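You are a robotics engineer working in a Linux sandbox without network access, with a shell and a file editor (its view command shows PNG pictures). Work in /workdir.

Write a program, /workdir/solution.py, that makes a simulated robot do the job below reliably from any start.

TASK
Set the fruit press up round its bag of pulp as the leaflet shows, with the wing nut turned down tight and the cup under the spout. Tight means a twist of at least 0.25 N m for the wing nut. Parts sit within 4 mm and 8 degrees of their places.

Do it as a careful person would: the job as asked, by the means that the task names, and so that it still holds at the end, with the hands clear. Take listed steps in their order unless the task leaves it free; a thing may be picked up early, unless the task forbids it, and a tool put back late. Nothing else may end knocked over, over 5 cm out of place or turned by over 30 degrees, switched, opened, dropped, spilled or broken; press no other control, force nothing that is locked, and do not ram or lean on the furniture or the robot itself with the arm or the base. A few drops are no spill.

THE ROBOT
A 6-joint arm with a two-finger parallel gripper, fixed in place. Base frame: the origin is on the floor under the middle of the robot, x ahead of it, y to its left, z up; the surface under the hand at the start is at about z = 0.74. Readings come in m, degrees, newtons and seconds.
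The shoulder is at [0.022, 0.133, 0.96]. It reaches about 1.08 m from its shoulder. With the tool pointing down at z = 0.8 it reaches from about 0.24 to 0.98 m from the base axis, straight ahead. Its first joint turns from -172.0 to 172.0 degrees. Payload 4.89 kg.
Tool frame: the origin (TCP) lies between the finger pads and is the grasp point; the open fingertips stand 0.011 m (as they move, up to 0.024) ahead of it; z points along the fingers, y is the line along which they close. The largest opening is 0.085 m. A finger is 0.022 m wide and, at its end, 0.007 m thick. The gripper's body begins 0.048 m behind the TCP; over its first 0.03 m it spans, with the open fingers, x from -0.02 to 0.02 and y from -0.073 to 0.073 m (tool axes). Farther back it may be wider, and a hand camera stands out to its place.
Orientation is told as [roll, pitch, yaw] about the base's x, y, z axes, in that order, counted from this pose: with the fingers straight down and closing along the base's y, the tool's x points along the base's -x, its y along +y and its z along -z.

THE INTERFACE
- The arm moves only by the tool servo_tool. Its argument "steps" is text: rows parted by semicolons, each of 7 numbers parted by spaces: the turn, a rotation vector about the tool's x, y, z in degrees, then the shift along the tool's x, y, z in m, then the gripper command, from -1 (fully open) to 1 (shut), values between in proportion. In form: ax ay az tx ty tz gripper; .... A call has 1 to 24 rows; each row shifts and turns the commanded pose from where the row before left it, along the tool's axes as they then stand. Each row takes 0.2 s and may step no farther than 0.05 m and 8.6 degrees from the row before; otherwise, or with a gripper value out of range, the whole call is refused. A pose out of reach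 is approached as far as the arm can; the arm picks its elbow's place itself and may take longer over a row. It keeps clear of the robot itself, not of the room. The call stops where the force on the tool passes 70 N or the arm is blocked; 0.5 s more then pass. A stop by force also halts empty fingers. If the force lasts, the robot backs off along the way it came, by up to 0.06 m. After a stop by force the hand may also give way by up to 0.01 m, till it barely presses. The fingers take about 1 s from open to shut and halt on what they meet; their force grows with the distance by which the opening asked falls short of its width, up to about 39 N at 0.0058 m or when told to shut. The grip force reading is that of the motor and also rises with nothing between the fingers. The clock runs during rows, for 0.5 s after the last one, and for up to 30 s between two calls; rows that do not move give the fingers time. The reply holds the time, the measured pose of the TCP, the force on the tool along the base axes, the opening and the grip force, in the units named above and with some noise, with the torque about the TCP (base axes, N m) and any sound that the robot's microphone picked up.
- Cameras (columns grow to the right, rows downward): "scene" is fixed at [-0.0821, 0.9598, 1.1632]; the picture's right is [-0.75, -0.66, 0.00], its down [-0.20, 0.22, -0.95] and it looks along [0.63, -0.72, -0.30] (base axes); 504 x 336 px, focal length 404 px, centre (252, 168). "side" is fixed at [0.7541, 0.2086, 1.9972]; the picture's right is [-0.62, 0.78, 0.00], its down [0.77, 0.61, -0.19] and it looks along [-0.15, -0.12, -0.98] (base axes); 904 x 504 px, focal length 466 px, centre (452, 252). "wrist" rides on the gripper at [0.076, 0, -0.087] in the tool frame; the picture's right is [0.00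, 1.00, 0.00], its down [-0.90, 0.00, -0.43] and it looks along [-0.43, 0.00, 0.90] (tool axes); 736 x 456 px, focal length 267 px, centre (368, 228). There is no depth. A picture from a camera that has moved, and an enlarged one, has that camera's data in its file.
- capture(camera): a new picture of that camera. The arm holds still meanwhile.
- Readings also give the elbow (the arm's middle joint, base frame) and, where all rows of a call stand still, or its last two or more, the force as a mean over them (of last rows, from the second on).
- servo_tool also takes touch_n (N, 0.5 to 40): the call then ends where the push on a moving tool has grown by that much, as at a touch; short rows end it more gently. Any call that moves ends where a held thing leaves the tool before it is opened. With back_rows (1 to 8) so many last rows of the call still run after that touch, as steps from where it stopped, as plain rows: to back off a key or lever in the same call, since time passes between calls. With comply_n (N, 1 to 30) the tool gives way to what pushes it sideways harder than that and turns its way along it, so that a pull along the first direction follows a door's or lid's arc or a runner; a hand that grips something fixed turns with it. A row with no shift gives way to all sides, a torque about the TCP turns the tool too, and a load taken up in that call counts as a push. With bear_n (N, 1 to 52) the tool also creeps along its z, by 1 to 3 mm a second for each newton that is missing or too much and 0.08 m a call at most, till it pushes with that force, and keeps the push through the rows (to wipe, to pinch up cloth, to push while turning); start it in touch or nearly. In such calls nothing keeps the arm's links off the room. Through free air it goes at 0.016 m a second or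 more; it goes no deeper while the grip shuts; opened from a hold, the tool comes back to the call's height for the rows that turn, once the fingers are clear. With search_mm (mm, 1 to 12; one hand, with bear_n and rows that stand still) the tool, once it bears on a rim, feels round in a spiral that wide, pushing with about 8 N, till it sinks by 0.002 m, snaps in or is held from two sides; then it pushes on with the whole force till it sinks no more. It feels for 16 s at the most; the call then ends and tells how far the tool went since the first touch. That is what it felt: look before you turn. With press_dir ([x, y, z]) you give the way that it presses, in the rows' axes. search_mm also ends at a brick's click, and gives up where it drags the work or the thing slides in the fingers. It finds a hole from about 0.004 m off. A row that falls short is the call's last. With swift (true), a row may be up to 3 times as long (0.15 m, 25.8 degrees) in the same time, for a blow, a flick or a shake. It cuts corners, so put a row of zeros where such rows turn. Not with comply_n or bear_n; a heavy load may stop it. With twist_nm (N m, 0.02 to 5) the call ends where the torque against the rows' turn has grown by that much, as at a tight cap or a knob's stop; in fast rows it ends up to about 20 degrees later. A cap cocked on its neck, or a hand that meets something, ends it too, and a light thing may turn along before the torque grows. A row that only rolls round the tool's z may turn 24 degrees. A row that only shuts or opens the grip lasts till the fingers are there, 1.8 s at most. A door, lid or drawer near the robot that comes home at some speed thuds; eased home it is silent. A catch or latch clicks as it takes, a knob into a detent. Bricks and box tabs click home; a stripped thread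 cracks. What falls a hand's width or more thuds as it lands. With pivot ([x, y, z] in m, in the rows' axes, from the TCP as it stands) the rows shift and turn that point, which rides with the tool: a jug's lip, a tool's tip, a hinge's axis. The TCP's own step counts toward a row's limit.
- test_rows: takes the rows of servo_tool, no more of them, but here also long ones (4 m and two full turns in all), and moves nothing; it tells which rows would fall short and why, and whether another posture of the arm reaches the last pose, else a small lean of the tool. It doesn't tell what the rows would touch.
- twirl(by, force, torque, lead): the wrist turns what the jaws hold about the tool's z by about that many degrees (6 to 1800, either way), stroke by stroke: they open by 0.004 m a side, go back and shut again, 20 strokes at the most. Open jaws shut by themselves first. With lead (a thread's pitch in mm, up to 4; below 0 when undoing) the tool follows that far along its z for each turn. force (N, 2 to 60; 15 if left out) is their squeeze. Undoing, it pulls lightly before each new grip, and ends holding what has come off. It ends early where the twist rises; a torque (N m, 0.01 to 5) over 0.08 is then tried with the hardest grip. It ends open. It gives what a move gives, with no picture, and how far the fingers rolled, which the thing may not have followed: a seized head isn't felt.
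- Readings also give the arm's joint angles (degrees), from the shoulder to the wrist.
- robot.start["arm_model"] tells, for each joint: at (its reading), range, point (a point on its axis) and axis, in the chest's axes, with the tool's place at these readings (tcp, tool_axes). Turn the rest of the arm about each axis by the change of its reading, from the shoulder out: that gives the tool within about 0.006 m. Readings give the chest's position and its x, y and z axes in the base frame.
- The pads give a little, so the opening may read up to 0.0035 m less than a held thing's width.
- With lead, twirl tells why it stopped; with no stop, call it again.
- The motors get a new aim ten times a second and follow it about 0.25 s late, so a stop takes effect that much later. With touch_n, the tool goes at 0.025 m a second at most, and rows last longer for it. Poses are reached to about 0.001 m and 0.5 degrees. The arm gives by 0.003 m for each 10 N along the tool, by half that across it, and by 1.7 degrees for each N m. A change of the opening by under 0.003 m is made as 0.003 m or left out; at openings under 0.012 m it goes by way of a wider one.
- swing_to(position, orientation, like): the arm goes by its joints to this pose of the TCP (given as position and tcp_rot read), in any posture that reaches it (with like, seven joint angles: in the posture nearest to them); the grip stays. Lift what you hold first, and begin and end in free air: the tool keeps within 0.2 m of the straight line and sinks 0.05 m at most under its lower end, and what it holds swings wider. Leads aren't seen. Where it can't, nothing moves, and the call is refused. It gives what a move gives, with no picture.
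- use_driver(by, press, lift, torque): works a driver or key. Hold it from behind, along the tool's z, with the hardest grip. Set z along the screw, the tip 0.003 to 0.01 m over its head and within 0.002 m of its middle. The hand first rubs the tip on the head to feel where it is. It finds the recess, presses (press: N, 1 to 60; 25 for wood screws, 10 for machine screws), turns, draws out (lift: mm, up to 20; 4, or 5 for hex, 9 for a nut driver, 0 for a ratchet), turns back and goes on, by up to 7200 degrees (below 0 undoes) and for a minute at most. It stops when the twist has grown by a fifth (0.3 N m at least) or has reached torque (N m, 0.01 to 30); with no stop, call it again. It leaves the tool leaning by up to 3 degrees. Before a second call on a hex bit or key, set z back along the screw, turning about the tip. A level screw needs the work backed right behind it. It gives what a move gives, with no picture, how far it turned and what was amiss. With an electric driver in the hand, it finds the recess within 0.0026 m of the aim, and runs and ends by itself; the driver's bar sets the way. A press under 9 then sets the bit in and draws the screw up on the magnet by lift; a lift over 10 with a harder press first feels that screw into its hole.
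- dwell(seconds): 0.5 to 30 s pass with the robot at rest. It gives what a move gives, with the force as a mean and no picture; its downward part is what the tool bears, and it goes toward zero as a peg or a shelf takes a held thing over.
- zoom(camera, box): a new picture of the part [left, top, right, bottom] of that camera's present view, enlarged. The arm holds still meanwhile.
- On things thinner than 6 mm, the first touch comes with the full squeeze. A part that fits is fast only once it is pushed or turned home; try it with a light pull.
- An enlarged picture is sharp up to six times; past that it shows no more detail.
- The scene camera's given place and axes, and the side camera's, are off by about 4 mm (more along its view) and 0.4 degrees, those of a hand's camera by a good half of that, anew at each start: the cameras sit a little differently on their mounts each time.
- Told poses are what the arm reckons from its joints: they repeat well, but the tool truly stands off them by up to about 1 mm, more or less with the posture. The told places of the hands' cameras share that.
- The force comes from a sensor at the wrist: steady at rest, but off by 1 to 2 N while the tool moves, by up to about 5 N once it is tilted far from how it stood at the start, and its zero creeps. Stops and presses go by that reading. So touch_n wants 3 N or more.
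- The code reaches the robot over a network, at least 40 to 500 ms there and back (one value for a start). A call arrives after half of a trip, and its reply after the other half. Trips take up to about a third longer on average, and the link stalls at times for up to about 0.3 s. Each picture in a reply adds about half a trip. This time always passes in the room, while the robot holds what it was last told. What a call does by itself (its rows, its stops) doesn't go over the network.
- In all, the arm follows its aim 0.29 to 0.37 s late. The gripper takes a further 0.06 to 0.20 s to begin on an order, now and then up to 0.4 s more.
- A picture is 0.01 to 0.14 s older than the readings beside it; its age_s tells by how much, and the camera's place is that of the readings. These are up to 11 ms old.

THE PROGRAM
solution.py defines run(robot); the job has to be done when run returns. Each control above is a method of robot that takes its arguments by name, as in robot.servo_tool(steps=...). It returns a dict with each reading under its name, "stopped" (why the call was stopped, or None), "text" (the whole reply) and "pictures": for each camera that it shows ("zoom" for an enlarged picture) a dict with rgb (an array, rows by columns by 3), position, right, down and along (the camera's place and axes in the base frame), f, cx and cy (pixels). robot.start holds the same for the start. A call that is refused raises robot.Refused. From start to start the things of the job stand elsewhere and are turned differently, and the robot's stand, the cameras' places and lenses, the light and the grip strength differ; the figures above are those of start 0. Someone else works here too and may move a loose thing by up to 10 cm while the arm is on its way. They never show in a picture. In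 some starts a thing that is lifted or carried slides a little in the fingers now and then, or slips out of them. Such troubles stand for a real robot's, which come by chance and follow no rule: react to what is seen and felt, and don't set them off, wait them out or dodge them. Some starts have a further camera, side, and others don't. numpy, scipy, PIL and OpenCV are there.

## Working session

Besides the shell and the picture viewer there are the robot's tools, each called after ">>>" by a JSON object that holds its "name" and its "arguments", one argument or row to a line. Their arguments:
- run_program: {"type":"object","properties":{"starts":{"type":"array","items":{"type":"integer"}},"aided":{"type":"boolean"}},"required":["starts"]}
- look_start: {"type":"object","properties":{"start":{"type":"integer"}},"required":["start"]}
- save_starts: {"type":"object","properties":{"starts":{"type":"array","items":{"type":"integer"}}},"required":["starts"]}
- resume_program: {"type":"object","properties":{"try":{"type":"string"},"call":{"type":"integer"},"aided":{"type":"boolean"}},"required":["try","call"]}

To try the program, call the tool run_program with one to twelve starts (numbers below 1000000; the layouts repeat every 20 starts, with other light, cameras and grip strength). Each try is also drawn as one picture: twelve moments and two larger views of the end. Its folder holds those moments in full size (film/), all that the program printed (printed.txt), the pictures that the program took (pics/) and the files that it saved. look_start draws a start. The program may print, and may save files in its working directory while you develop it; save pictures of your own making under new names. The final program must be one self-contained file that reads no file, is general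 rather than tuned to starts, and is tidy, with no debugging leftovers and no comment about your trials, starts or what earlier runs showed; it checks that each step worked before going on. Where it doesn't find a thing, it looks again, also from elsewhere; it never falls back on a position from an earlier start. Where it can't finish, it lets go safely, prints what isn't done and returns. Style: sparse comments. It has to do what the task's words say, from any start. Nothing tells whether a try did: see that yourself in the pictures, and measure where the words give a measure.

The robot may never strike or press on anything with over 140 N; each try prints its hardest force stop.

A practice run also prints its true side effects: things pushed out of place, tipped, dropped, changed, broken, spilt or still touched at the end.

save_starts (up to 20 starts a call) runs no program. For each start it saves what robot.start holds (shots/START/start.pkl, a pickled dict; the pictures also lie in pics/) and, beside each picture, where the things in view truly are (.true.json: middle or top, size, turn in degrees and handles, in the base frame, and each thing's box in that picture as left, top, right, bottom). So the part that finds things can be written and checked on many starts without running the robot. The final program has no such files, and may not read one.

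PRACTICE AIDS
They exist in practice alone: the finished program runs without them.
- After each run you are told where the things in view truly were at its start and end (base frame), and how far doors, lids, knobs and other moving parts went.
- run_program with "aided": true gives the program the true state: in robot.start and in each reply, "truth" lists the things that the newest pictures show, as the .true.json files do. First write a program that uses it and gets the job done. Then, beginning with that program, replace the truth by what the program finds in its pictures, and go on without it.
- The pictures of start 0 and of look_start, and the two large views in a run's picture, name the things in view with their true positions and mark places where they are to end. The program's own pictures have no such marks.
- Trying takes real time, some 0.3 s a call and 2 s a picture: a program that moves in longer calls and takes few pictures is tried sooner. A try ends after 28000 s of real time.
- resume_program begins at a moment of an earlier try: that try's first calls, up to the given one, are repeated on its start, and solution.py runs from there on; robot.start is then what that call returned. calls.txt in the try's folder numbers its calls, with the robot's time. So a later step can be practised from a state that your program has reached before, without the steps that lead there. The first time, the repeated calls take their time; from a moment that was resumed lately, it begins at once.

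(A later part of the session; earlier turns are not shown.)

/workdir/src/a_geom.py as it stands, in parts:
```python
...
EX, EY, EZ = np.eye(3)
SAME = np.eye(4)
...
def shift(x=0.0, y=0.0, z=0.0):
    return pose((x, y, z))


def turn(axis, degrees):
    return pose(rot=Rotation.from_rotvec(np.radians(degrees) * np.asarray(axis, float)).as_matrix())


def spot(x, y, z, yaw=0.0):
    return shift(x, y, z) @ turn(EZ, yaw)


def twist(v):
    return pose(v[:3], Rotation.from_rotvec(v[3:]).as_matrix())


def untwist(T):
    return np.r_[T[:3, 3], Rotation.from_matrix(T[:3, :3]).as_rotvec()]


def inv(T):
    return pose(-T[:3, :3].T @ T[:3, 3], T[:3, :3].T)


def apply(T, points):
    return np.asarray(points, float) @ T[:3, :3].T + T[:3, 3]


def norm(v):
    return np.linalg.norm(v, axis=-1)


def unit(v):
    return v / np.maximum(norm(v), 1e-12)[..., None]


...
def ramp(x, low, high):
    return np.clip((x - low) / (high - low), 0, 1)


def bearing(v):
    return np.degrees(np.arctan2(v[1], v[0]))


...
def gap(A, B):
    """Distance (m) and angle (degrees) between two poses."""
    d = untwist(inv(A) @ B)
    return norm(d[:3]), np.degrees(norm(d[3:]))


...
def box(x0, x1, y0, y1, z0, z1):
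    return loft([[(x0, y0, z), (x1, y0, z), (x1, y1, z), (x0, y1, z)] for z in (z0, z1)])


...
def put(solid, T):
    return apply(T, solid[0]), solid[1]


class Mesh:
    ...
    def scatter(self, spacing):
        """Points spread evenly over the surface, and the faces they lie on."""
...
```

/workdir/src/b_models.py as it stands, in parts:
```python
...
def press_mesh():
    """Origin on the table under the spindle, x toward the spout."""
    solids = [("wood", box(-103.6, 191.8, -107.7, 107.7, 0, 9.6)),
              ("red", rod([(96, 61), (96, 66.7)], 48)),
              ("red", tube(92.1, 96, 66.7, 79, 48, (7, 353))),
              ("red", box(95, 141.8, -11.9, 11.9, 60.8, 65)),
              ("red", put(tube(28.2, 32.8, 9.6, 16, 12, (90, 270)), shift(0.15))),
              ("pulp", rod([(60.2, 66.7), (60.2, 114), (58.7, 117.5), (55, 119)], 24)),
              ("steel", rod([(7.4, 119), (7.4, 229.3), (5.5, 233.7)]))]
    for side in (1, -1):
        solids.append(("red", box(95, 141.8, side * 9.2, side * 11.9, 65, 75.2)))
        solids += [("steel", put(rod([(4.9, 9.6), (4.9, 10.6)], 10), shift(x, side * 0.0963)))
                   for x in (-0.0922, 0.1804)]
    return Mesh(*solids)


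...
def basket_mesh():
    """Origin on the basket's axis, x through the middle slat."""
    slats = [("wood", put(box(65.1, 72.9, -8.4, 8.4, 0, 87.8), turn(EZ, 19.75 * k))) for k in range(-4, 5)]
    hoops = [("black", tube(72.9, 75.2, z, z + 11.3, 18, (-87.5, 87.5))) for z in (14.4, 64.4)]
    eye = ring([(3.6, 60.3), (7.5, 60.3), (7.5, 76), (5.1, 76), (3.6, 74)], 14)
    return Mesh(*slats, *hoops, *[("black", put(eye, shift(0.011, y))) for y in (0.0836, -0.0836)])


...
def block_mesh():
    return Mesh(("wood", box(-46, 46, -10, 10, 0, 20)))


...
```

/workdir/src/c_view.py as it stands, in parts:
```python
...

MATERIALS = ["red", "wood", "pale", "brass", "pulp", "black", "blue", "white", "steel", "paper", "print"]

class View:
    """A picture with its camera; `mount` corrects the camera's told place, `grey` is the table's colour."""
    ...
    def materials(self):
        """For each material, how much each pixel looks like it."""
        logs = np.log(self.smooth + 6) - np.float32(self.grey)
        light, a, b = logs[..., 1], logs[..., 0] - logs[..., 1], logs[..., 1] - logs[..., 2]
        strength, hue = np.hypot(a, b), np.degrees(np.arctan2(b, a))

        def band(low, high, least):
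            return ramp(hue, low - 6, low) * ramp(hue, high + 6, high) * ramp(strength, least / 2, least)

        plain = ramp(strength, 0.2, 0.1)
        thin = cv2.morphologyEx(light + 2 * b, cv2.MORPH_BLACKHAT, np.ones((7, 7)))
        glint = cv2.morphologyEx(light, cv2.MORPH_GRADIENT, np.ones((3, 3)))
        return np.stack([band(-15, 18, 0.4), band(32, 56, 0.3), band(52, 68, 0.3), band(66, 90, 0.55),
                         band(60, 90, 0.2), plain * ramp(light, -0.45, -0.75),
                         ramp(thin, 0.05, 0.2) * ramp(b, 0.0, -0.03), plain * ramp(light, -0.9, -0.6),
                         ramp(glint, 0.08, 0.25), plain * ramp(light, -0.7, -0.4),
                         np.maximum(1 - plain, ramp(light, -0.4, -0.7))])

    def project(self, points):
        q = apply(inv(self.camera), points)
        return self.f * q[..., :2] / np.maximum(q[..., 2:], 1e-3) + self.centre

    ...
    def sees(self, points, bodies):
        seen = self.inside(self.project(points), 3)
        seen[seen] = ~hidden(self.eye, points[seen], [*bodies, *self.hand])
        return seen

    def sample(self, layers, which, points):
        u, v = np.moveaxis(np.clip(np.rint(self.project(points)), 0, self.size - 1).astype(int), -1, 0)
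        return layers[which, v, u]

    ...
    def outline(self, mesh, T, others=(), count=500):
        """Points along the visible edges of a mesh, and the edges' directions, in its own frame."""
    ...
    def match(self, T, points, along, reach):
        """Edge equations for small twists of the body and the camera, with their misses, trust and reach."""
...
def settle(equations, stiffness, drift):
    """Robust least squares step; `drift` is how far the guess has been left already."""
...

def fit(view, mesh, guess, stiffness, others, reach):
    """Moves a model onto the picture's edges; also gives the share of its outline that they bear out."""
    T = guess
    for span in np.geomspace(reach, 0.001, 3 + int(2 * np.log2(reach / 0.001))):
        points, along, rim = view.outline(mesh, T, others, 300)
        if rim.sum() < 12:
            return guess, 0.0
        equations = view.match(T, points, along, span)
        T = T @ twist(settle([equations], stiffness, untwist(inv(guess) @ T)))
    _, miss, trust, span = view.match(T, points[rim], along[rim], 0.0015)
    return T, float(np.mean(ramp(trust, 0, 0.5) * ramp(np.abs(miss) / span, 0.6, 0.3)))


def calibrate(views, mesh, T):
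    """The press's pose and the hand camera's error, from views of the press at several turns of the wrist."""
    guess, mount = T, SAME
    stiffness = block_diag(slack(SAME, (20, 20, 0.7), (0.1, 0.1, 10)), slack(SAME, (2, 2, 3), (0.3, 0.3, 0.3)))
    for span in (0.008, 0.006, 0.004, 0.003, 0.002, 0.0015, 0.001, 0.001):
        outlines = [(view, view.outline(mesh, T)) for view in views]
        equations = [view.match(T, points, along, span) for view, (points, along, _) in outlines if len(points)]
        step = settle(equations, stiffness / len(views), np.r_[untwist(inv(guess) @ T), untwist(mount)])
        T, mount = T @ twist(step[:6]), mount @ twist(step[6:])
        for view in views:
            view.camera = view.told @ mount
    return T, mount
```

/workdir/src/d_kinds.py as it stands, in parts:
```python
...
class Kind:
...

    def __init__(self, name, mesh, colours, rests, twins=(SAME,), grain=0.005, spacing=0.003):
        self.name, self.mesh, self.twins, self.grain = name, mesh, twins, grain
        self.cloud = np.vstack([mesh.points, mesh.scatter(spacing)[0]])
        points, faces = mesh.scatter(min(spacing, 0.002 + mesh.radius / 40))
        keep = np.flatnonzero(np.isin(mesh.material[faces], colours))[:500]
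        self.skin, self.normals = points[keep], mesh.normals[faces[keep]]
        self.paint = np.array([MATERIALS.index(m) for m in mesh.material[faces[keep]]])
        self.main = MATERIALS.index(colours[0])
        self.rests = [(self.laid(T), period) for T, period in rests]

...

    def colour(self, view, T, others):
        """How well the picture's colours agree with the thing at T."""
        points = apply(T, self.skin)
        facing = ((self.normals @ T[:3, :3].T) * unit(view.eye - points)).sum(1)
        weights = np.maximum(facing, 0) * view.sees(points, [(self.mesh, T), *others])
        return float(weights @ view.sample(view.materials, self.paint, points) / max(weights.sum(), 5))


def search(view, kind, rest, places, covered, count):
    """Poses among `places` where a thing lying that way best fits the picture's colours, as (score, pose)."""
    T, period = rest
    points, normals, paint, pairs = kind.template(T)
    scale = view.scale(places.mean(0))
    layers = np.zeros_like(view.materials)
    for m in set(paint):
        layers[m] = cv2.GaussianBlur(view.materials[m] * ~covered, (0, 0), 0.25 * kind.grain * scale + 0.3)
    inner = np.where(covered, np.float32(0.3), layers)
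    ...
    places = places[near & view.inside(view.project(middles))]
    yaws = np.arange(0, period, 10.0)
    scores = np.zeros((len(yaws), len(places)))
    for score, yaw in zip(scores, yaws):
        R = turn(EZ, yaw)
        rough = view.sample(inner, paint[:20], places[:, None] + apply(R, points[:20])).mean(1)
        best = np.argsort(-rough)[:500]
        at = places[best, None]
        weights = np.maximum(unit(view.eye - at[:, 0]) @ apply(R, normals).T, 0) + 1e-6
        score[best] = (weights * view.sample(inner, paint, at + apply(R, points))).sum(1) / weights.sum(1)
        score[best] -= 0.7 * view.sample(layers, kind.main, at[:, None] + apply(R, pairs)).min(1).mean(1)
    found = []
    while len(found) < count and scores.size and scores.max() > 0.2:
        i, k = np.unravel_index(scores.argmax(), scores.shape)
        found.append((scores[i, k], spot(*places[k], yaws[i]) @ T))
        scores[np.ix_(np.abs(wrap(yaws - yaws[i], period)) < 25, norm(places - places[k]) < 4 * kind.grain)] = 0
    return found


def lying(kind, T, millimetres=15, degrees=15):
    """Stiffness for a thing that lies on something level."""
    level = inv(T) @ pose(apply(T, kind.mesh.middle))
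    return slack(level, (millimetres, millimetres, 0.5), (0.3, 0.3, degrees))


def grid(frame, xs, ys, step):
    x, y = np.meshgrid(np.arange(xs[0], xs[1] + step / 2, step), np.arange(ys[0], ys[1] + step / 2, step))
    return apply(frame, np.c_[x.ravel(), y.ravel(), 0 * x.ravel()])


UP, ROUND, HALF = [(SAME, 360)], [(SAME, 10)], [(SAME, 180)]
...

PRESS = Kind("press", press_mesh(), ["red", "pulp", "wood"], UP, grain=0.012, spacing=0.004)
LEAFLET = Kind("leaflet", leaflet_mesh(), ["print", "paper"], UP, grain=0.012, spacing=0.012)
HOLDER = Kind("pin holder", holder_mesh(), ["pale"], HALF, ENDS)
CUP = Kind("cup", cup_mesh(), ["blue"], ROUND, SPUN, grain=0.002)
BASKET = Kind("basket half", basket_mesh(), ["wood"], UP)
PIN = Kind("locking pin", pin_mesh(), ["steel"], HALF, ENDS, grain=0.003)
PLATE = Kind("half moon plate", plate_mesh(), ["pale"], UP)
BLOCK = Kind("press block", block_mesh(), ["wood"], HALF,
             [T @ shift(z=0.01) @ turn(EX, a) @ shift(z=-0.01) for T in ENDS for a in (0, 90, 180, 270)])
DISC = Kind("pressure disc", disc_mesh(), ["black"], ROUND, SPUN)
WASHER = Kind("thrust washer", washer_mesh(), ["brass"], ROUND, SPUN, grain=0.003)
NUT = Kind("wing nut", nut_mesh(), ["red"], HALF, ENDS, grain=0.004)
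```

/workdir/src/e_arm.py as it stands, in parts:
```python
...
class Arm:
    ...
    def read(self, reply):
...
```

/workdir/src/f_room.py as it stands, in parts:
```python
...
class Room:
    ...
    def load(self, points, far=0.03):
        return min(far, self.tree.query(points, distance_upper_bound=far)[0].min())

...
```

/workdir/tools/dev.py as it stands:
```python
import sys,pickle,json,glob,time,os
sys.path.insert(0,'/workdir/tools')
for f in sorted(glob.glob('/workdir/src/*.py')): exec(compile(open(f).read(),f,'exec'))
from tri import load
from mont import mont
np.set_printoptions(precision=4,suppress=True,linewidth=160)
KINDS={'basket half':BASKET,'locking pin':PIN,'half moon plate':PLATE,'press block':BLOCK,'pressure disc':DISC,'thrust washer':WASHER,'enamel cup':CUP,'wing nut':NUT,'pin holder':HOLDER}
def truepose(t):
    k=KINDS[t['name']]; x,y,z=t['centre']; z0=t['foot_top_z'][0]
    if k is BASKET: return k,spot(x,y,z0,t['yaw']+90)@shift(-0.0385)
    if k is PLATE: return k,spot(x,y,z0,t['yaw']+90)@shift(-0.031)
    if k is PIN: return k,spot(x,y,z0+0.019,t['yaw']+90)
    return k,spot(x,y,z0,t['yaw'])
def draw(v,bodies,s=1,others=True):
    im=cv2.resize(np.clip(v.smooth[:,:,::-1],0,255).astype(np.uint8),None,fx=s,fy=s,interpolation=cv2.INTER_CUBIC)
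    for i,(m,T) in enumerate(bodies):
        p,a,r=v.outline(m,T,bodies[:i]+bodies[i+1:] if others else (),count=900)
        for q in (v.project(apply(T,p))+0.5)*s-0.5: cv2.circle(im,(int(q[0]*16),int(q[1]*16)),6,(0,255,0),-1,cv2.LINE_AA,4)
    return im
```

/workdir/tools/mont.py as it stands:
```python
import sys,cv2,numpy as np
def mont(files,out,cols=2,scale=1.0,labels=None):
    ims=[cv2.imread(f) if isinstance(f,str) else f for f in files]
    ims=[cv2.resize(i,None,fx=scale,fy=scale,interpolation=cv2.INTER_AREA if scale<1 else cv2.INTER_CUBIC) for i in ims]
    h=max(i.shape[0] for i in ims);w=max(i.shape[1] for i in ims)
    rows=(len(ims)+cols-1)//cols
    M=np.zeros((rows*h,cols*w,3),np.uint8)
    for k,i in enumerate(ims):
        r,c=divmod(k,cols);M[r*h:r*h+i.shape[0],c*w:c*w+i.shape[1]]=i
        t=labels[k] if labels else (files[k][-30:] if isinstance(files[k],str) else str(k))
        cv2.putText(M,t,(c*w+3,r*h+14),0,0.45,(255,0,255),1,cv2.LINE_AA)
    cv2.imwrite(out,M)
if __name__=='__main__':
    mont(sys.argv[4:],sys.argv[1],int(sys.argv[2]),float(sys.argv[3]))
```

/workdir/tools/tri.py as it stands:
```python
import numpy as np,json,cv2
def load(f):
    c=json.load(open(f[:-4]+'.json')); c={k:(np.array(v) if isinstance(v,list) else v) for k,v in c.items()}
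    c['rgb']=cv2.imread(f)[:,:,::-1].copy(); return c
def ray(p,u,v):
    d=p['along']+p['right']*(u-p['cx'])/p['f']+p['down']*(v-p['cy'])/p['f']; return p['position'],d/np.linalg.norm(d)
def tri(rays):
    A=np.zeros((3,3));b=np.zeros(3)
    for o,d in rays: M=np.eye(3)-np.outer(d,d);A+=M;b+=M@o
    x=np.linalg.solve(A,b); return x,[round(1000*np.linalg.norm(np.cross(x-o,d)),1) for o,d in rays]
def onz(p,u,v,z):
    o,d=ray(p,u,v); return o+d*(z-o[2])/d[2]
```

>>> {"name": "run_program", "arguments": {
  "starts": [9,12,15,4,26,18],
  "aided": true
}}

```text
start 9: the program ran to its end; ended at 46 s after 29 calls; force stops 0; side effects: none; picture: runs/009_start9/film.png
truly, at the start (base frame, m): basket half middle [0.728, 0.338, 0.784], turned 12.0 degrees; locking pin middle [0.296, -0.081, 0.769], turned -79.0 degrees; half moon plate middle [0.558, -0.02, 0.753], turned -6.0 degrees; basket half middle [0.45, 0.41, 0.784], turned 84.0 degrees; locking pin middle [0.287, -0.037, 0.769], turned -79.0 degrees; half moon plate middle [0.393, -0.052, 0.753], turned -76.0 degrees; press block middle [0.492, -0.194, 0.75], turned 74.0 degrees; press block middle [0.597, -0.16, 0.75], turned 94.0 degrees; press block middle [0.381, -0.312, 0.75], turned -16.0 degrees; press block middle [0.602, -0.335, 0.75], turned -115.0 degrees; pressure disc middle [0.406, 0.619, 0.749], turned -146.0 degrees; thrust washer middle [0.382, -0.181, 0.744], turned -166.0 degrees; enamel cup middle [0.295, 0.614, 0.761], turned 67.0 degrees; wing nut middle [0.294, 0.478, 0.753], turned -57.0 degrees
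truly, at the end (base frame, m): basket half middle [0.728, 0.338, 0.784], turned 12.0 degrees; locking pin middle [0.296, -0.081, 0.769], turned -79.0 degrees; half moon plate middle [0.558, -0.02, 0.753], turned -6.0 degrees; basket half middle [0.45, 0.41, 0.784], turned 84.0 degrees; locking pin middle [0.287, -0.037, 0.769], turned -79.0 degrees; half moon plate middle [0.393, -0.052, 0.753], turned -76.0 degrees; press block middle [0.492, -0.194, 0.75], turned 74.0 degrees; press block middle [0.597, -0.16, 0.75], turned 94.0 degrees; press block middle [0.381, -0.312, 0.75], turned -16.0 degrees; press block middle [0.602, -0.335, 0.75], turned -115.0 degrees; pressure disc middle [0.406, 0.619, 0.749], turned -146.0 degrees; thrust washer middle [0.382, -0.181, 0.744], turned -166.0 degrees; enamel cup middle [0.295, 0.614, 0.761], turned 67.0 degrees; wing nut middle [0.294, 0.478, 0.753], turned -57.0 degrees

start 12: the program ran to its end; ended at 54 s after 29 calls; force stops 0; side effects: none; picture: runs/009_start12/film.png
truly, at the start (base frame, m): basket half middle [0.894, 0.359, 0.784], turned -161.0 degrees; locking pin middle [0.598, -0.103, 0.769], turned -108.0 degrees; half moon plate middle [0.869, -0.093, 0.753], turned -92.0 degrees; basket half middle [0.713, 0.337, 0.784], turned -78.0 degrees; locking pin middle [0.611, -0.061, 0.769], turned -108.0 degrees; half moon plate middle [0.748, -0.11, 0.753], turned -63.0 degrees; press block middle [0.578, -0.271, 0.75], turned 95.0 degrees; press block middle [0.742, -0.356, 0.75], turned 72.0 degrees; press block middle [0.646, -0.293, 0.75], turned 52.0 degrees; press block middle [0.844, -0.298, 0.75], turned 95.0 degrees; pressure disc middle [0.907, 0.525, 0.749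], turned 159.0 degrees; thrust washer middle [0.744, -0.23, 0.744], turned -39.0 degrees; enamel cup middle [0.615, 0.488, 0.761], turned 31.0 degrees; wing nut middle [0.594, 0.305, 0.753], turned -101.0 degrees
truly, at the end (base frame, m): basket half middle [0.894, 0.359, 0.784], turned -161.0 degrees; locking pin middle [0.598, -0.103, 0.769], turned -108.0 degrees; half moon plate middle [0.869, -0.093, 0.753], turned -92.0 degrees; basket half middle [0.713, 0.337, 0.784], turned -78.0 degrees; locking pin middle [0.611, -0.061, 0.769], turned -108.0 degrees; half moon plate middle [0.748, -0.11, 0.753], turned -63.0 degrees; press block middle [0.578, -0.271, 0.75], turned 95.0 degrees; press block middle [0.742, -0.356, 0.75], turned 72.0 degrees; press block middle [0.646, -0.293, 0.75], turned 52.0 degrees; press block middle [0.844, -0.298, 0.75], turned 95.0 degrees; pressure disc middle [0.907, 0.525, 0.749], turned 159.0 degrees; thrust washer middle [0.744, -0.23, 0.744], turned -39.0 degrees; enamel cup middle [0.615, 0.488, 0.761], turned 31.0 degrees; wing nut middle [0.594, 0.305, 0.753], turned -101.0 degrees

start 15: the program ran to its end; ended at 47 s after 29 calls; force stops 0; side effects: none; picture: runs/009_start15/film.png
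truly, at the start (base frame, m): basket half middle [0.703, -0.532, 0.784], turned 44.0 degrees; locking pin middle [0.17, -0.612, 0.769], turned -128.0 degrees; half moon plate middle [0.349, -0.79, 0.753], turned 8.0 degrees; basket half middle [0.53, -0.31, 0.784], turned -138.0 degrees; locking pin middle [0.197, -0.578, 0.769], turned -128.0 degrees; half moon plate middle [0.223, -0.693, 0.753], turned -129.0 degrees; press block middle [0.112, -0.775, 0.75], turned 54.0 degrees; press block middle [0.262, -0.911, 0.75], turned 66.0 degrees; press block middle [-0.011, -0.873, 0.75], turned -23.0 degrees; press block middle [0.169, -0.841, 0.75], turned -35.0 degrees; pressure disc middle [0.694, -0.206, 0.749], turned 98.0 degrees; thrust washer middle [0.007, -0.728, 0.744], turned -77.0 degrees; enamel cup middle [0.596, -0.152, 0.761], turned -90.0 degrees; wing nut middle [0.362, -0.35, 0.753], turned 34.0 degrees; pin holder middle [0.184, -0.595, 0.752], turned -128.0 degrees
truly, at the end (base frame, m): basket half middle [0.703, -0.532, 0.784], turned 44.0 degrees; locking pin middle [0.17, -0.612, 0.769], turned -128.0 degrees; half moon plate middle [0.349, -0.79, 0.753], turned 8.0 degrees; basket half middle [0.53, -0.31, 0.784], turned -138.0 degrees; locking pin middle [0.197, -0.578, 0.769], turned -128.0 degrees; half moon plate middle [0.223, -0.693, 0.753], turned -129.0 degrees; press block middle [0.112, -0.775, 0.75], turned 54.0 degrees; press block middle [0.262, -0.911, 0.75], turned 66.0 degrees; press block middle [-0.011, -0.873, 0.75], turned -23.0 degrees; press block middle [0.169, -0.841, 0.75], turned -35.0 degrees; pressure disc middle [0.694, -0.206, 0.749], turned 98.0 degrees; thrust washer middle [0.007, -0.728, 0.744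], turned -77.0 degrees; enamel cup middle [0.596, -0.152, 0.761], turned -90.0 degrees; wing nut middle [0.362, -0.35, 0.753], turned 34.0 degrees

start 4: the program ran to its end; ended at 51 s after 29 calls; force stops 0; side effects: none; picture: runs/009_start4/film.png
truly, at the start (base frame, m): basket half middle [0.832, 0.42, 0.784], turned 158.0 degrees; locking pin middle [0.567, -0.047, 0.769], turned -60.0 degrees; half moon plate middle [0.769, -0.045, 0.753], turned -15.0 degrees; basket half middle [0.664, 0.385, 0.784], turned -102.0 degrees; locking pin middle [0.545, -0.009, 0.769], turned -60.0 degrees; half moon plate middle [0.651, -0.065, 0.753], turned -90.0 degrees; press block middle [0.802, -0.212, 0.75], turned -84.0 degrees; press block middle [0.681, -0.197, 0.75], turned 23.0 degrees; press block middle [0.555, -0.226, 0.75], turned -84.0 degrees; press block middle [0.682, -0.282, 0.75], turned -141.0 degrees; pressure disc middle [0.646, 0.572, 0.749], turned -174.0 degrees; thrust washer middle [0.511, 0.064, 0.744], turned -69.0 degrees; enamel cup middle [0.546, 0.562, 0.761], turned -87.0 degrees; wing nut middle [0.536, 0.353, 0.753], turned -108.0 degrees; pin holder middle [0.556, -0.028, 0.752], turned -60.0 degrees
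truly, at the end (base frame, m): basket half middle [0.832, 0.42, 0.784], turned 158.0 degrees; locking pin middle [0.567, -0.047, 0.769], turned -60.0 degrees; half moon plate middle [0.769, -0.045, 0.753], turned -15.0 degrees; basket half middle [0.664, 0.385, 0.784], turned -102.0 degrees; locking pin middle [0.545, -0.009, 0.769], turned -60.0 degrees; half moon plate middle [0.651, -0.065, 0.753], turned -90.0 degrees; press block middle [0.802, -0.212, 0.75], turned -84.0 degrees; press block middle [0.681, -0.197, 0.75], turned 23.0 degrees; press block middle [0.555, -0.226, 0.75], turned -84.0 degrees; press block middle [0.682, -0.282, 0.75], turned -141.0 degrees; pressure disc middle [0.646, 0.572, 0.749], turned -174.0 degrees; thrust washer middle [0.511, 0.064, 0.744], turned -69.0 degrees; enamel cup middle [0.546, 0.562, 0.761], turned -87.0 degrees; wing nut middle [0.536, 0.353, 0.753], turned -108.0 degrees

start 26: the program ran to its end; ended at 43 s after 29 calls; force stops 0; side effects: none; picture: runs/009_start26/film.png
truly, at the start (base frame, m): basket half middle [0.677, 0.28, 0.784], turned 8.0 degrees; locking pin middle [0.454, -0.157, 0.769], turned -87.0 degrees; half moon plate middle [0.661, -0.2, 0.753], turned -80.0 degrees; basket half middle [0.521, 0.242, 0.784], turned 92.0 degrees; locking pin middle [0.451, -0.113, 0.769], turned -87.0 degrees; half moon plate middle [0.553, -0.173, 0.753], turned -89.0 degrees; press block middle [0.441, -0.257, 0.75], turned -22.0 degrees; press block middle [0.474, -0.389, 0.75], turned 97.0 degrees; press block middle [0.552, -0.336, 0.75], turned -25.0 degrees; press block middle [0.671, -0.398, 0.75], turned 173.0 degrees; pressure disc middle [0.619, 0.442,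 0.749], turned -1.0 degrees; thrust washer middle [0.557, -0.417, 0.744], turned -99.0 degrees; enamel cup middle [0.486, 0.504, 0.761], turned -135.0 degrees; wing nut middle [0.434, 0.296, 0.753], turned -80.0 degrees; pin holder middle [0.452, -0.135, 0.752], turned -87.0 degrees
truly, at the end (base frame, m): basket half middle [0.677, 0.28, 0.784], turned 8.0 degrees; locking pin middle [0.454, -0.157, 0.769], turned -87.0 degrees; half moon plate middle [0.661, -0.2, 0.753], turned -80.0 degrees; basket half middle [0.521, 0.242, 0.784], turned 92.0 degrees; locking pin middle [0.451, -0.113, 0.769], turned -87.0 degrees; half moon plate middle [0.553, -0.173, 0.753], turned -89.0 degrees; press block middle [0.441, -0.257, 0.75], turned -22.0 degrees; press block middle [0.474, -0.389, 0.75], turned 97.0 degrees; press block middle [0.552, -0.336, 0.75], turned -25.0 degrees; press block middle [0.671, -0.398, 0.75], turned 173.0 degrees; pressure disc middle [0.619, 0.442, 0.749], turned -1.0 degrees; thrust washer middle [0.557, -0.417, 0.744], turned -99.0 degrees; enamel cup middle [0.486, 0.504, 0.761], turned -135.0 degrees; wing nut middle [0.434, 0.296, 0.753], turned -80.0 degrees

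start 18: the program ran to its end; ended at 50 s after 41 calls; force stops 0; side effects: none; picture: runs/009_start18/film.png
truly, at the start (base frame, m): basket half middle [0.519, 0.719, 0.784], turned 137.0 degrees; locking pin middle [0.383, 0.327, 0.769], turned -42.0 degrees; half moon plate middle [0.603, 0.484, 0.753], turned 142.0 degrees; basket half middle [0.154, 0.723, 0.784], turned -48.0 degrees; locking pin middle [0.35, 0.357, 0.769], turned -42.0 degrees; half moon plate middle [0.488, 0.405, 0.753], turned -38.0 degrees; press block middle [0.68, 0.24, 0.75], turned 52.0 degrees; press block middle [0.625, 0.302, 0.75], turned -81.0 degrees; press block middle [0.696, 0.385, 0.75], turned -19.0 degrees; press block middle [0.546, 0.145, 0.75], turned 84.0 degrees; pressure disc middle [0.048, 0.828, 0.749], turned -32.0 degrees; thrust washer middle [0.509, 0.266, 0.744], turned 166.0 degrees; enamel cup middle [0.252, 0.834, 0.761], turned -6.0 degrees; wing nut middle [0.114, 0.608, 0.753], turned -53.0 degrees
truly, at the end (base frame, m): basket half middle [0.519, 0.719, 0.784], turned 137.0 degrees; locking pin middle [0.383, 0.327, 0.769], turned -42.0 degrees; half moon plate middle [0.603, 0.484, 0.753], turned 142.0 degrees; basket half middle [0.154, 0.723, 0.784], turned -48.0 degrees; locking pin middle [0.35, 0.357, 0.769], turned -42.0 degrees; half moon plate middle [0.488, 0.405, 0.753], turned -38.0 degrees; press block middle [0.68, 0.24, 0.75], turned 52.0 degrees; press block middle [0.625, 0.302, 0.75], turned -81.0 degrees; press block middle [0.696, 0.385, 0.75], turned -19.0 degrees; press block middle [0.546, 0.145, 0.75], turned 84.0 degrees; pressure disc middle [0.048, 0.828, 0.749], turned -32.0 degrees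; thrust washer middle [0.509, 0.266, 0.744], turned 166.0 degrees; enamel cup middle [0.252, 0.834, 0.761], turned -6.0 degrees; wing nut middle [0.114, 0.608, 0.753], turned -53.0 degrees
```

```bash
cd /workdir && cat > /tmp/e.py <<'E'
exec(open('/workdir/tools/dev.py').read())
lay=pickle.load(open('tools/layouts.pkl','rb')); ims=[]; by={x.name:x for x in KINDS.values()}
stats={}
for k in (9,12,15,4,26,18):
    d=pickle.load(open(f'runs/009_start{k}/dump.pkl','rb')); P=d['press']; lay[k%20]['press']=spot(P[0,3],P[1,3],.74,bearing(P[:3,0]))
    print(k,P[:3,3],round(bearing(P[:3,0]),1),(untwist(d['mount'])*[1e3,1e3,1e3,57,57,57]).round(2))
    vs=[View(*x[1:],d['mount'],5.0) for x in d['views']]
    if k in (12,4,18): ims+=[np.clip(vs[i].smooth[:,:,::-1],0,255).astype(np.uint8) for i in (1,5,6,7)]
    v=vs[0]; X=np.log(v.sample(v.smooth[None],0,grid(P,(-.1,.15),(-.4,.4),.01))+6); grey=np.median(X[np.ptp(X-np.median(X,0),axis=1)<0.2],0)
    bodies=[(by[n],T) for n,T in lay[k%20]['parts']]+[(PRESS,P)]
    for v in vs[5:]:
        for kind,T in bodies:
            pts,f=kind.mesh.scatter(0.004 if kind is not PRESS else .01); W=apply(T,pts); ok=v.sees(W,[(a.mesh,b) for a,b in bodies])&(((kind.mesh.normals[f]@T[:3,:3].T)*unit(v.eye-W)).sum(1)>.4)
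            F=np.log(v.sample(v.smooth[None],0,W)+6)-grey; a,b=F[:,0]-F[:,1],F[:,1]-F[:,2]
            for m in set(kind.mesh.material): stats.setdefault((kind.name[:6],m),{}).setdefault(k,[]).append(np.c_[np.degrees(np.arctan2(b,a)),np.hypot(a,b),F[:,1]][ok&(kind.mesh.material[f]==m)])
pickle.dump(lay,open('tools/layouts.pkl','wb'))
for key,s in stats.items():
    if key[1] in('steel','white') or key in(('basket','black'),): continue
    print(f'{key[0]:6} {key[1]:5}',' | '.join('%d-%d %.2f %.1f'%(*np.percentile(np.vstack(x)[:,0],[15,85]),*np.median(np.vstack(x)[:,1:],0)) for x in s.values()))
mont(ims,'v/m.png',4,0.55)
E
python3 /tmp/e.py
```

```text
9 [0.479  0.1501 0.7395] 179.9 [ 2.59  1.19 -4.01 -0.04  0.07 -0.05]
12 [0.7797 0.0999 0.7397] 179.7 [ 0.54  1.23 -2.79 -0.05 -0.13 -0.08]
15 [ 0.444  -0.5871  0.7404] 135.0 [0.68 0.08 4.56 0.22 0.09 0.02]
4 [0.7285 0.1503 0.7398] -180.0 [-1.57 -0.62 -2.98 -0.01 -0.1   0.  ]
26 [0.6312 0.0507 0.74  ] 180.0 [-0.22  1.54  1.16 -0.04  0.14  0.1 ]
18 [0.3754 0.5859 0.7397] -135.0 [ 0.22 -0.22 -3.22 -0.   -0.11 -0.06]
basket wood  47-55 0.48 -0.7 | 46-55 0.52 -0.2 | 46-58 0.46 -0.5 | 46-54 0.50 -0.4 | 45-56 0.50 -0.2 | 43-55 0.48 -0.5
half m pale  55-62 0.47 -0.1 | 56-64 0.48 -0.1 | 58-68 0.44 -0.1 | 57-68 0.46 -0.0 | 56-64 0.48 -0.0 | 57-68 0.47 -0.1
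press  wood  39-46 0.43 -0.7 | 38-45 0.45 -0.7 | 35-44 0.43 -0.5 | 36-43 0.41 -0.5 | 37-45 0.46 -0.5 | 38-44 0.47 -0.7
pressu black -140--54 0.03 -0.7 | -124--85 0.03 -0.8 | -107--71 0.02 -0.8 | -134--90 0.03 -0.7 | -98--47 0.03 -0.7 | -100--77 0.04 -0.8Traceback (most recent call last):
  File "/tmp/e.py", line 19, in <module>
    print(f'{key[0]:6} {key[1]:5}',' | '.join('%d-%d %.2f %.1f'%(*np.percentile(np.vstack(x)[:,0],[15,85]),*np.median(np.vstack(x)[:,1:],0)) for x in s.values()))
                                   ~~~~~~~~~~^^^^^^^^^^^^^^^^^^^^^^^^^^^^^^^^^^^^^^^^^^^^^^^^^^^^^^^^^^^^^^^^^^^^^^^^^^^^^^^^^^^^^^^^^^^^^^^^^^^^^^^^^^^^^^^^^^^^
  File "/tmp/e.py", line 19, in <genexpr>
    print(f'{key[0]:6} {key[1]:5}',' | '.join('%d-%d %.2f %.1f'%(*np.percentile(np.vstack(x)[:,0],[15,85]),*np.median(np.vstack(x)[:,1:],0)) for x in s.values()))
                                                                  ~~~~~~~~~~~~~^^^^^^^^^^^^^^^^^^^^^^^^^^^
    return _quantile_unchecked(
        a, q, axis, out, overwrite_input, method, keepdims, weights)
    return _ureduce(a,
                    func=_quantile_ureduce_func,
    ...<5 lines>...
                    overwrite_input=overwrite_input,
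                    method=method)
    r = func(a, **kwargs)
    result = _quantile(arr,
                       quantiles=q,
    ...<2 lines>...
                       out=out,
                       weights=wgt)
    slices_having_nans = np.isnan(arr[-1, ...])
                                  ~~~^^^^^^^^^
IndexError: index -1 is out of bounds for axis 0 with size 0
```

View /workdir/v/m.png

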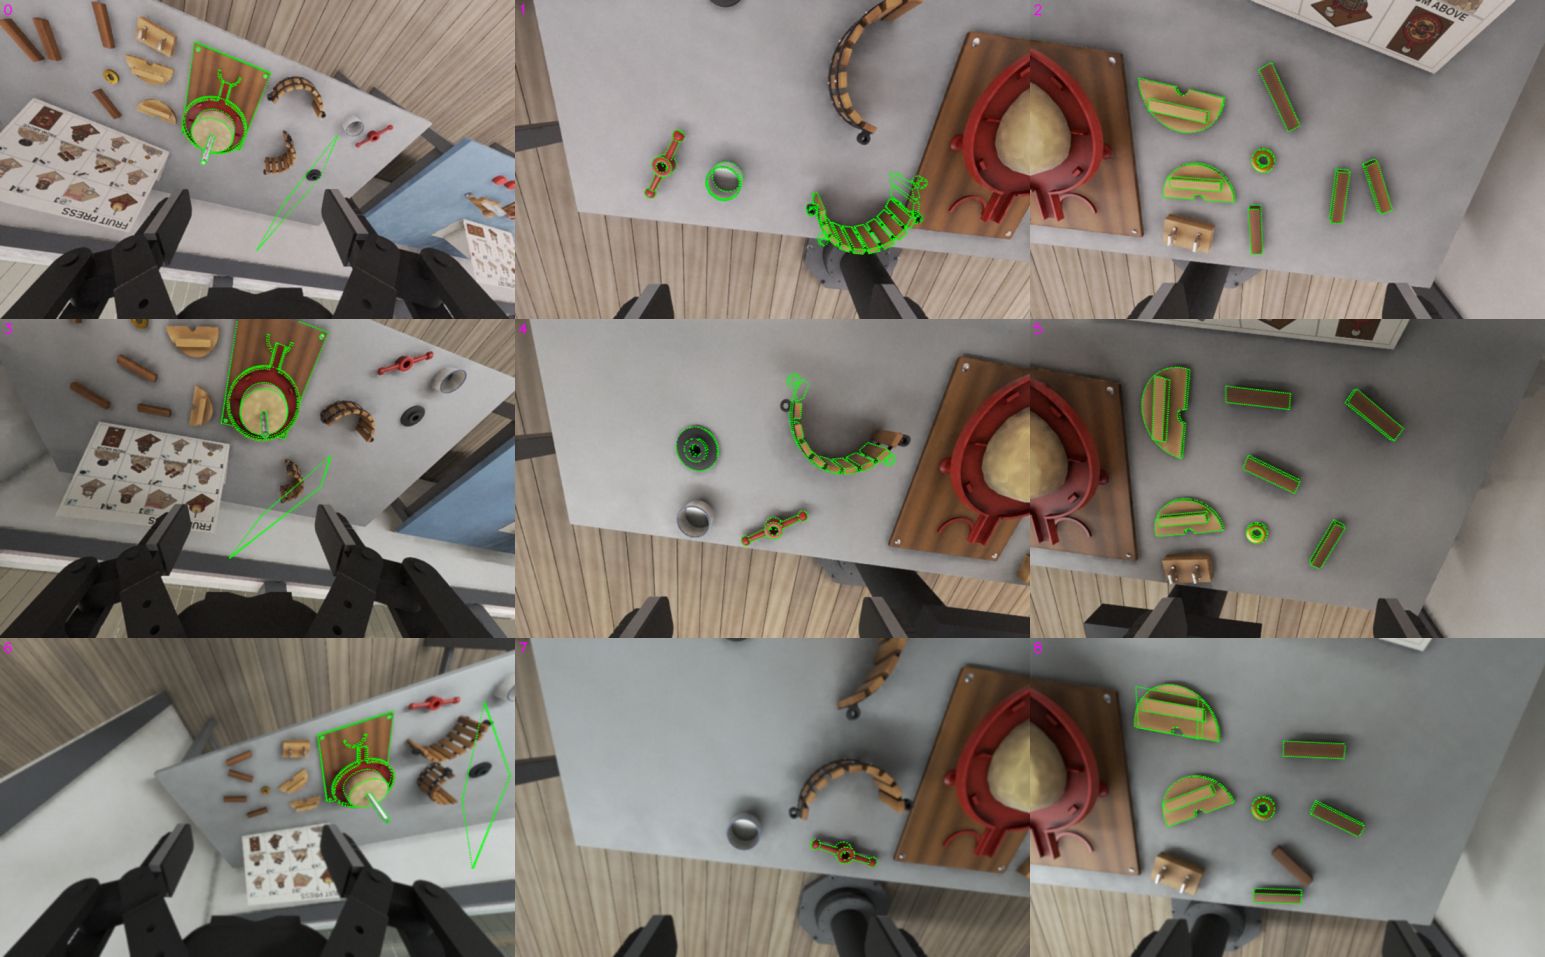

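```bash
cd /workdir && sed -i 's/ for x in s.values()))/ for x in s.values() if len(np.vstack(x))))/; s/^    print(k,P/    0 and print(k,P/; s/if k in (12,4,18)/if k in (12,4)/' /tmp/e.py && python3 /tmp/e.py 2>&1 | tail -12 | cut -c1-150
```

```text
basket wood  47-55 0.48 -0.7 | 46-55 0.52 -0.2 | 46-58 0.46 -0.5 | 46-54 0.50 -0.4 | 45-56 0.50 -0.2 | 43-55 0.48 -0.5
half m pale  55-62 0.47 -0.1 | 56-64 0.48 -0.1 | 58-68 0.44 -0.1 | 57-68 0.46 -0.0 | 56-64 0.48 -0.0 | 57-68 0.47 -0.1
press  wood  39-46 0.43 -0.7 | 38-45 0.45 -0.7 | 35-44 0.43 -0.5 | 36-43 0.41 -0.5 | 37-45 0.46 -0.5 | 38-44 0.47 -0.7
pressu black -140--54 0.03 -0.7 | -124--85 0.03 -0.8 | -107--71 0.02 -0.8 | -134--90 0.03 -0.7 | -98--47 0.03 -0.7 | -100--77 0.04 -0.8
thrust brass 70-75 1.01 -0.3 | 66-75 0.90 -0.5 | 71-80 0.42 0.2 | 69-75 0.93 -0.1 | 69-76 0.95 -0.5
cup    blue  -118--48 0.05 -0.0 | -106--99 0.07 0.0 | -108--97 0.07 -0.0 | -114--105 0.09 0.1 | -100--76 0.05 0.2 | -104--98 0.10 -0.2
wing n red   1-5 0.85 -0.7 | 0-5 0.71 -0.8 | 4-5 1.03 -1.0 | 0-4 0.74 -0.6 | -1-6 0.82 -0.7 | 0-5 0.95 -0.9
pin ho pale  49-55 0.42 -0.1 | 50-57 0.42 -0.2 | 54-65 0.40 -0.1 | 52-63 0.43 -0.0 | 50-60 0.44 -0.1 | 51-64 0.40 -0.1
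press  wood  40-49 0.48 -0.6 | 39-49 0.48 -0.5 | 38-48 0.49 -0.6 | 38-48 0.47 -0.5 | 39-48 0.48 -0.5 | 39-48 0.50 -0.7
press  red   4-11 1.02 -1.1 | 3-10 1.07 -1.1 | 0-10 1.01 -1.1 | 0-11 1.01 -1.1 | 4-11 1.02 -1.0 | 4-10 1.08 -1.2
press  pulp  56-75 0.32 0.2 | 54-74 0.31 0.1 | 60-72 0.24 0.1 | 57-77 0.29 0.2 | 55-71 0.29 0.2 | 53-74 0.28 0.1
```

View /workdir/v/m.png

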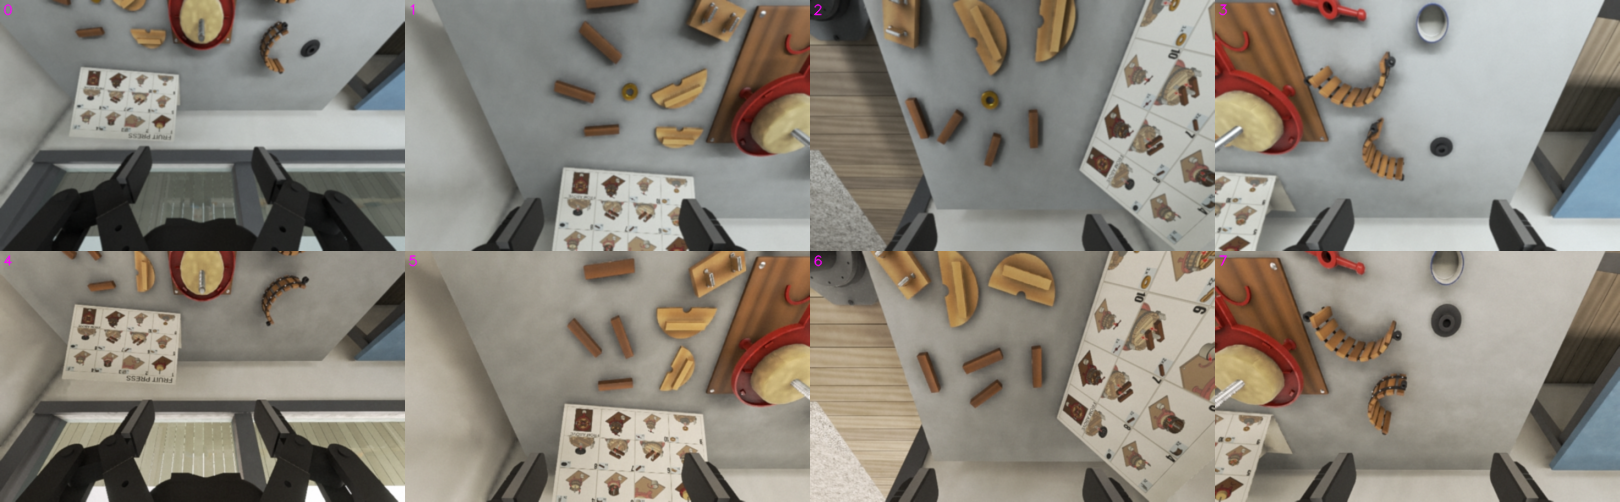

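```bash
cd /workdir && python3 - <<'E'
s=open('src/b_models.py').read()
s=s.replace('("wood", put(box(65.1','("slat", put(box(65.1').replace('("wood", box','("brown", box')
open('src/b_models.py','w').write(s)
s=open('src/c_view.py').read()
s=s.replace('MATERIALS = ["red", "wood", "pale",','MATERIALS = ["red", "brown", "slat", "pale",')
a=s.index('        thin = cv2.morph'); b=s.index('    def project')
s=s[:a]+'''        blue = cv2.blur(np.clip(b, -0.03, 0.02), (41, 41)) - b
        glint = cv2.morphologyEx(light, cv2.MORPH_GRADIENT, np.ones((3, 3)))
        return np.stack([band(-12, 16, 0.4), band(32, 50, 0.3), band(40, 60, 0.3), band(49, 70, 0.3),
                         band(65, 85, 0.45), band(54, 82, 0.18), plain * ramp(light, -0.35, -0.6),
                         ramp(blue, 0.012, 0.04), plain * ramp(light, -1.0, -0.7), ramp(glint, 0.08, 0.25),
                         plain * ramp(light, -0.7, -0.4), ramp(strength, 0.08, 0.16)])

'''+s[b:]
a=s.index('def fit('); b=s.index('def calibrate')
s=s[:a]+'''def fit(views, mesh, guess, stiffness, others, reach):
    """Moves a model onto the pictures' edges; also gives the share of its outline that they bear out."""
    T = guess
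    for span in np.geomspace(reach, 0.001, 3 + int(2 * np.log2(reach / 0.001))):
        outlines = [(view, *view.outline(mesh, T, others, 250)) for view in views]
        outlines = [o for o in outlines if o[3].sum() >= 8]
        if not outlines:
            return guess, 0.0
        equations = [view.match(T, points, along, span) for view, points, along, _ in outlines]
        T = T @ twist(settle(equations, stiffness, untwist(inv(guess) @ T)))
    checks = [view.match(T, points[rim], along[rim], 0.0015)[1:] for view, points, along, rim in outlines]
    miss, trust, span = (np.concatenate(part) for part in zip(*checks))
    return T, float(np.mean(ramp(trust, 0, 0.5) * ramp(np.abs(miss) / span, 0.6, 0.3)))


'''+s[b:]
open('src/c_view.py','w').write(s)
s=open('src/d_kinds.py').read()
s=s.replace('''        keep = np.flatnonzero(np.isin(mesh.material[faces], colours))[:500]
''','''        keep = np.concatenate([np.flatnonzero(mesh.material[faces] == m)[:500 // len(colours)] for m in colours])
        keep = np.random.default_rng(0).permutation(keep)
''')
s=s.replace("points, faces = mesh.scatter(min(spacing, 0.002 + mesh.radius / 40))","points, faces = mesh.scatter(0.001 + mesh.radius / 40)")
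a=s.index('    def colour('); b=s.index('def search(')
s=s[:a]+'''    def colour(self, views, T, others):
        """How well the pictures' colours agree with the thing at T; less where little of it shows."""
        points = apply(T, self.skin)
        agreed, total, shown = 0.0, 1e-6, 0.0
        for view in views:
            facing = np.maximum(((self.normals @ T[:3, :3].T) * unit(view.eye - points)).sum(1), 0)
            weights = facing * view.sees(points, [(self.mesh, T), *others])
            agreed += weights @ view.sample(view.materials, self.paint, points)
            total += weights.sum()
            shown = max(shown, weights.sum() / (facing.sum() + 1e-6))
        return float(agreed / total * min(1, shown / 0.3))

    def judge(self, views, guess, others, reach=0.007):
        """The best fit near a guess for a thing at rest, as (merit, pose)."""
        best = (0.0, guess)
        for nudge in [SAME, *self.doubts]:
            start = best[1] @ nudge
            T, edges = fit(views, self.mesh, start, lying(self, start), others, reach)
            best = max(best, (edges * self.colour(views, T, others), T), key=lambda b: b[0])
            if not 0.2 < best[0] < 0.8:
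                break
        return best


'''+s[b:]
s=s.replace("twins=(SAME,), grain=0.005, spacing=0.003):","twins=(SAME,), grain=0.005, spacing=0.003, doubts=()):")
s=s.replace("        self.cloud =","        self.doubts = [*doubts, *(shift(*(grain * way)) for way in (EY, -EY, EX, -EX))]\n        self.cloud =")
s=s.replace("""(weights * view.sample(inner, paint, at + apply(R, points))).sum(1) / weights.sum(1)""","""(weights * view.sample(inner, paint, at + apply(R, points))).sum(1)
        score[best] /= np.maximum(weights.sum(1), 0.15 * len(points))""").replace(".T, 0) + 1e-6",".T, 0)")
s=s.replace('["red", "pulp", "wood"]','["red", "pulp", "brown"]').replace('basket_mesh(), ["wood"], UP)','basket_mesh(), ["slat"], UP, doubts=[turn(EZ, a) for a in (20, -20, 10, -10)])').replace('block_mesh(), ["wood"]','block_mesh(), ["brown"]')
s=s.replace('''def lying(''','''def detect(views, kind, places, others, count, rests=None):
    """Up to `count` things of a kind that aren't among the others, as (merit, pose), the best first."""
    guesses = []
    for view in views:
        covered = view.covered(others)
        for rest in rests or kind.rests[:1]:
            guesses += search(view, kind, rest, places, covered, count + 2)
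    guesses.sort(key=lambda g: -g[0])

    def apart(T, found):
        return all(norm(apply(T, kind.mesh.middle) - apply(U, kind.mesh.middle)) > 0.015 for _, U in found)

    judged, found = [], []
    for _, guess in guesses[:4 * count + 4]:
        sure = [j for j in judged if j[0] > 0.7]
        if len(sure) < count and apart(guess, sure):
            judged.append(kind.judge(views, guess, others, 1.4 * kind.grain + 0.001))
    for merit, T in sorted(judged, key=lambda j: -j[0]):
        rivals = [(kind.mesh, U) for _, U in found]
        if apart(T, found) and len(found) < count and not overlaps(kind, T, [U for _, U in found]):
            found.append((merit if not rivals else kind.judge(views, T, others + rivals, 0.002)[0], T))
    return found


def overlaps(kind, T, poses):
    tree = cKDTree(apply(T, kind.cloud))
    return any(np.mean(tree.query(apply(U, kind.cloud[::5]))[0] < 0.003) > 0.25 for U in poses)


def lying(''')
open('src/d_kinds.py','w').write(s)
E
cat > /tmp/e.py <<'E'
exec(open('/workdir/tools/dev.py').read())
lay=pickle.load(open('tools/layouts.pkl','rb')); ims=[]; by={x.name:x for x in KINDS.values()}
for k in (9,12,15,4,26,18):
    t0=time.time(); d=pickle.load(open(f'runs/009_start{k}/dump.pkl','rb')); P=d['press']
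    v=View(*d['views'][0][1:],SAME,5.0); pm=detect([v],PRESS,grid(shift(z=.74),(-.2,1.1),(-1,1),.012),[],1)[0]
    X=np.log(v.sample(v.smooth[None],0,grid(P,(-.1,.15),(-.4,.4),.01))+6); grey=np.median(X[np.ptp(X-np.median(X,0),axis=1)<0.2],0)
    vs=[View(*x[1:],d['mount'],grey) for x in d['views']]; known=[(PRESS.mesh,P)]
    L=detect([vs[1],vs[0]],LEAFLET,grid(P,(-.6,.2),(-.7,.7),.012),known,1)[0]; known.append((LEAFLET.mesh,L[1])); Q=inv(P)@L[1]
    out=f'{k} press {pm[0]:.2f}:{gap(pm[1],P)[1]:.0f} leaf {L[0]:.2f} {Q[:2,3].round(2)} {bearing(Q[:3,0]):.0f} '
    for kind,n in ((BASKET,2),(PLATE,2),(HOLDER,1),(BLOCK,4),(NUT,1),(DISC,1),(WASHER,1),(CUP,1)):
        f=detect(vs[5:],kind,grid(P,(-.35,.28),(-.65,.65),kind.grain),known,n+1); out+='| '+kind.name.split()[-1][:4]
        for m,T in f:
            err=min(norm(apply(T,kind.mesh.middle)-apply(U,kind.mesh.middle)) for nm,U in lay[k%20]['parts'] if nm==kind.name); out+=f' {m*100:.0f}:{min(err*1000,99):.0f}'
        known+=[(kind.mesh,T) for m,T in f[:n] if m>.4]
    print(out,f'{time.time()-t0:.0f}s'); ims.append(draw(vs[1],known[:2])[:300])
mont(ims,'v/m.png',3,0.6)
E
python3 /tmp/e.py
```

```text
9 press 0.80:0 leaf 0.37 [-0.19  0.28] 3 | half 79:1 13:21 10:51| plat 80:1 68:0 33:99| hold 84:1 8:99| bloc 91:1 88:1 82:1 75:1| nut 90:1| disc 74:1 40:99| wash 79:1| cup 75:1 5:99 17s
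12 press 0.61:0 leaf 0.36 [-0.22  0.32] -6 | half 80:1 75:1 14:99| plat 74:1 75:1| hold 86:1| bloc 90:1 89:1 81:1 82:2| nut 84:2 4:36| disc 78:1 13:99| wash 72:0| cup 60:1 5:99 13s
15 press 0.48:179 leaf 0.44 [-0.21  0.24] -10 | half 82:1 72:1 2:85| plat 82:1 76:2| hold 88:2| bloc 93:1 93:1 92:1 92:2| nut 2:61| disc 81:1 15:99| wash 64:2 2:27| cup 90:1 0:99 14s
4 press 0.71:0 leaf 0.39 [-0.16  0.3 ] -5 | half 81:2 77:1| plat 84:2 70:1| hold 85:2| bloc 92:1 88:1 88:1 85:1| nut 93:2| disc 72:2 14:99| wash| cup 79:1 3:54 11s
26 press 0.78:0 leaf 0.24 [-0.21  0.42] 11 | half 86:2 81:2 5:25| plat 86:3 69:1 4:99| hold 88:2 8:99| bloc 92:1 89:2 83:2 75:2| nut 86:1 6:70| disc 71:1 14:99| wash 63:1 0:99| cup 73:2 2:99 14s
18 press 0.70:0 leaf 0.38 [-0.16  0.4 ] 1 | half 79:0 73:1| plat 79:2 69:1| hold 81:1| bloc 90:1 89:1 72:1 73:1| nut 86:2 5:36| disc 68:2 27:99| wash 75:1| cup 83:1 10:99 13s
```

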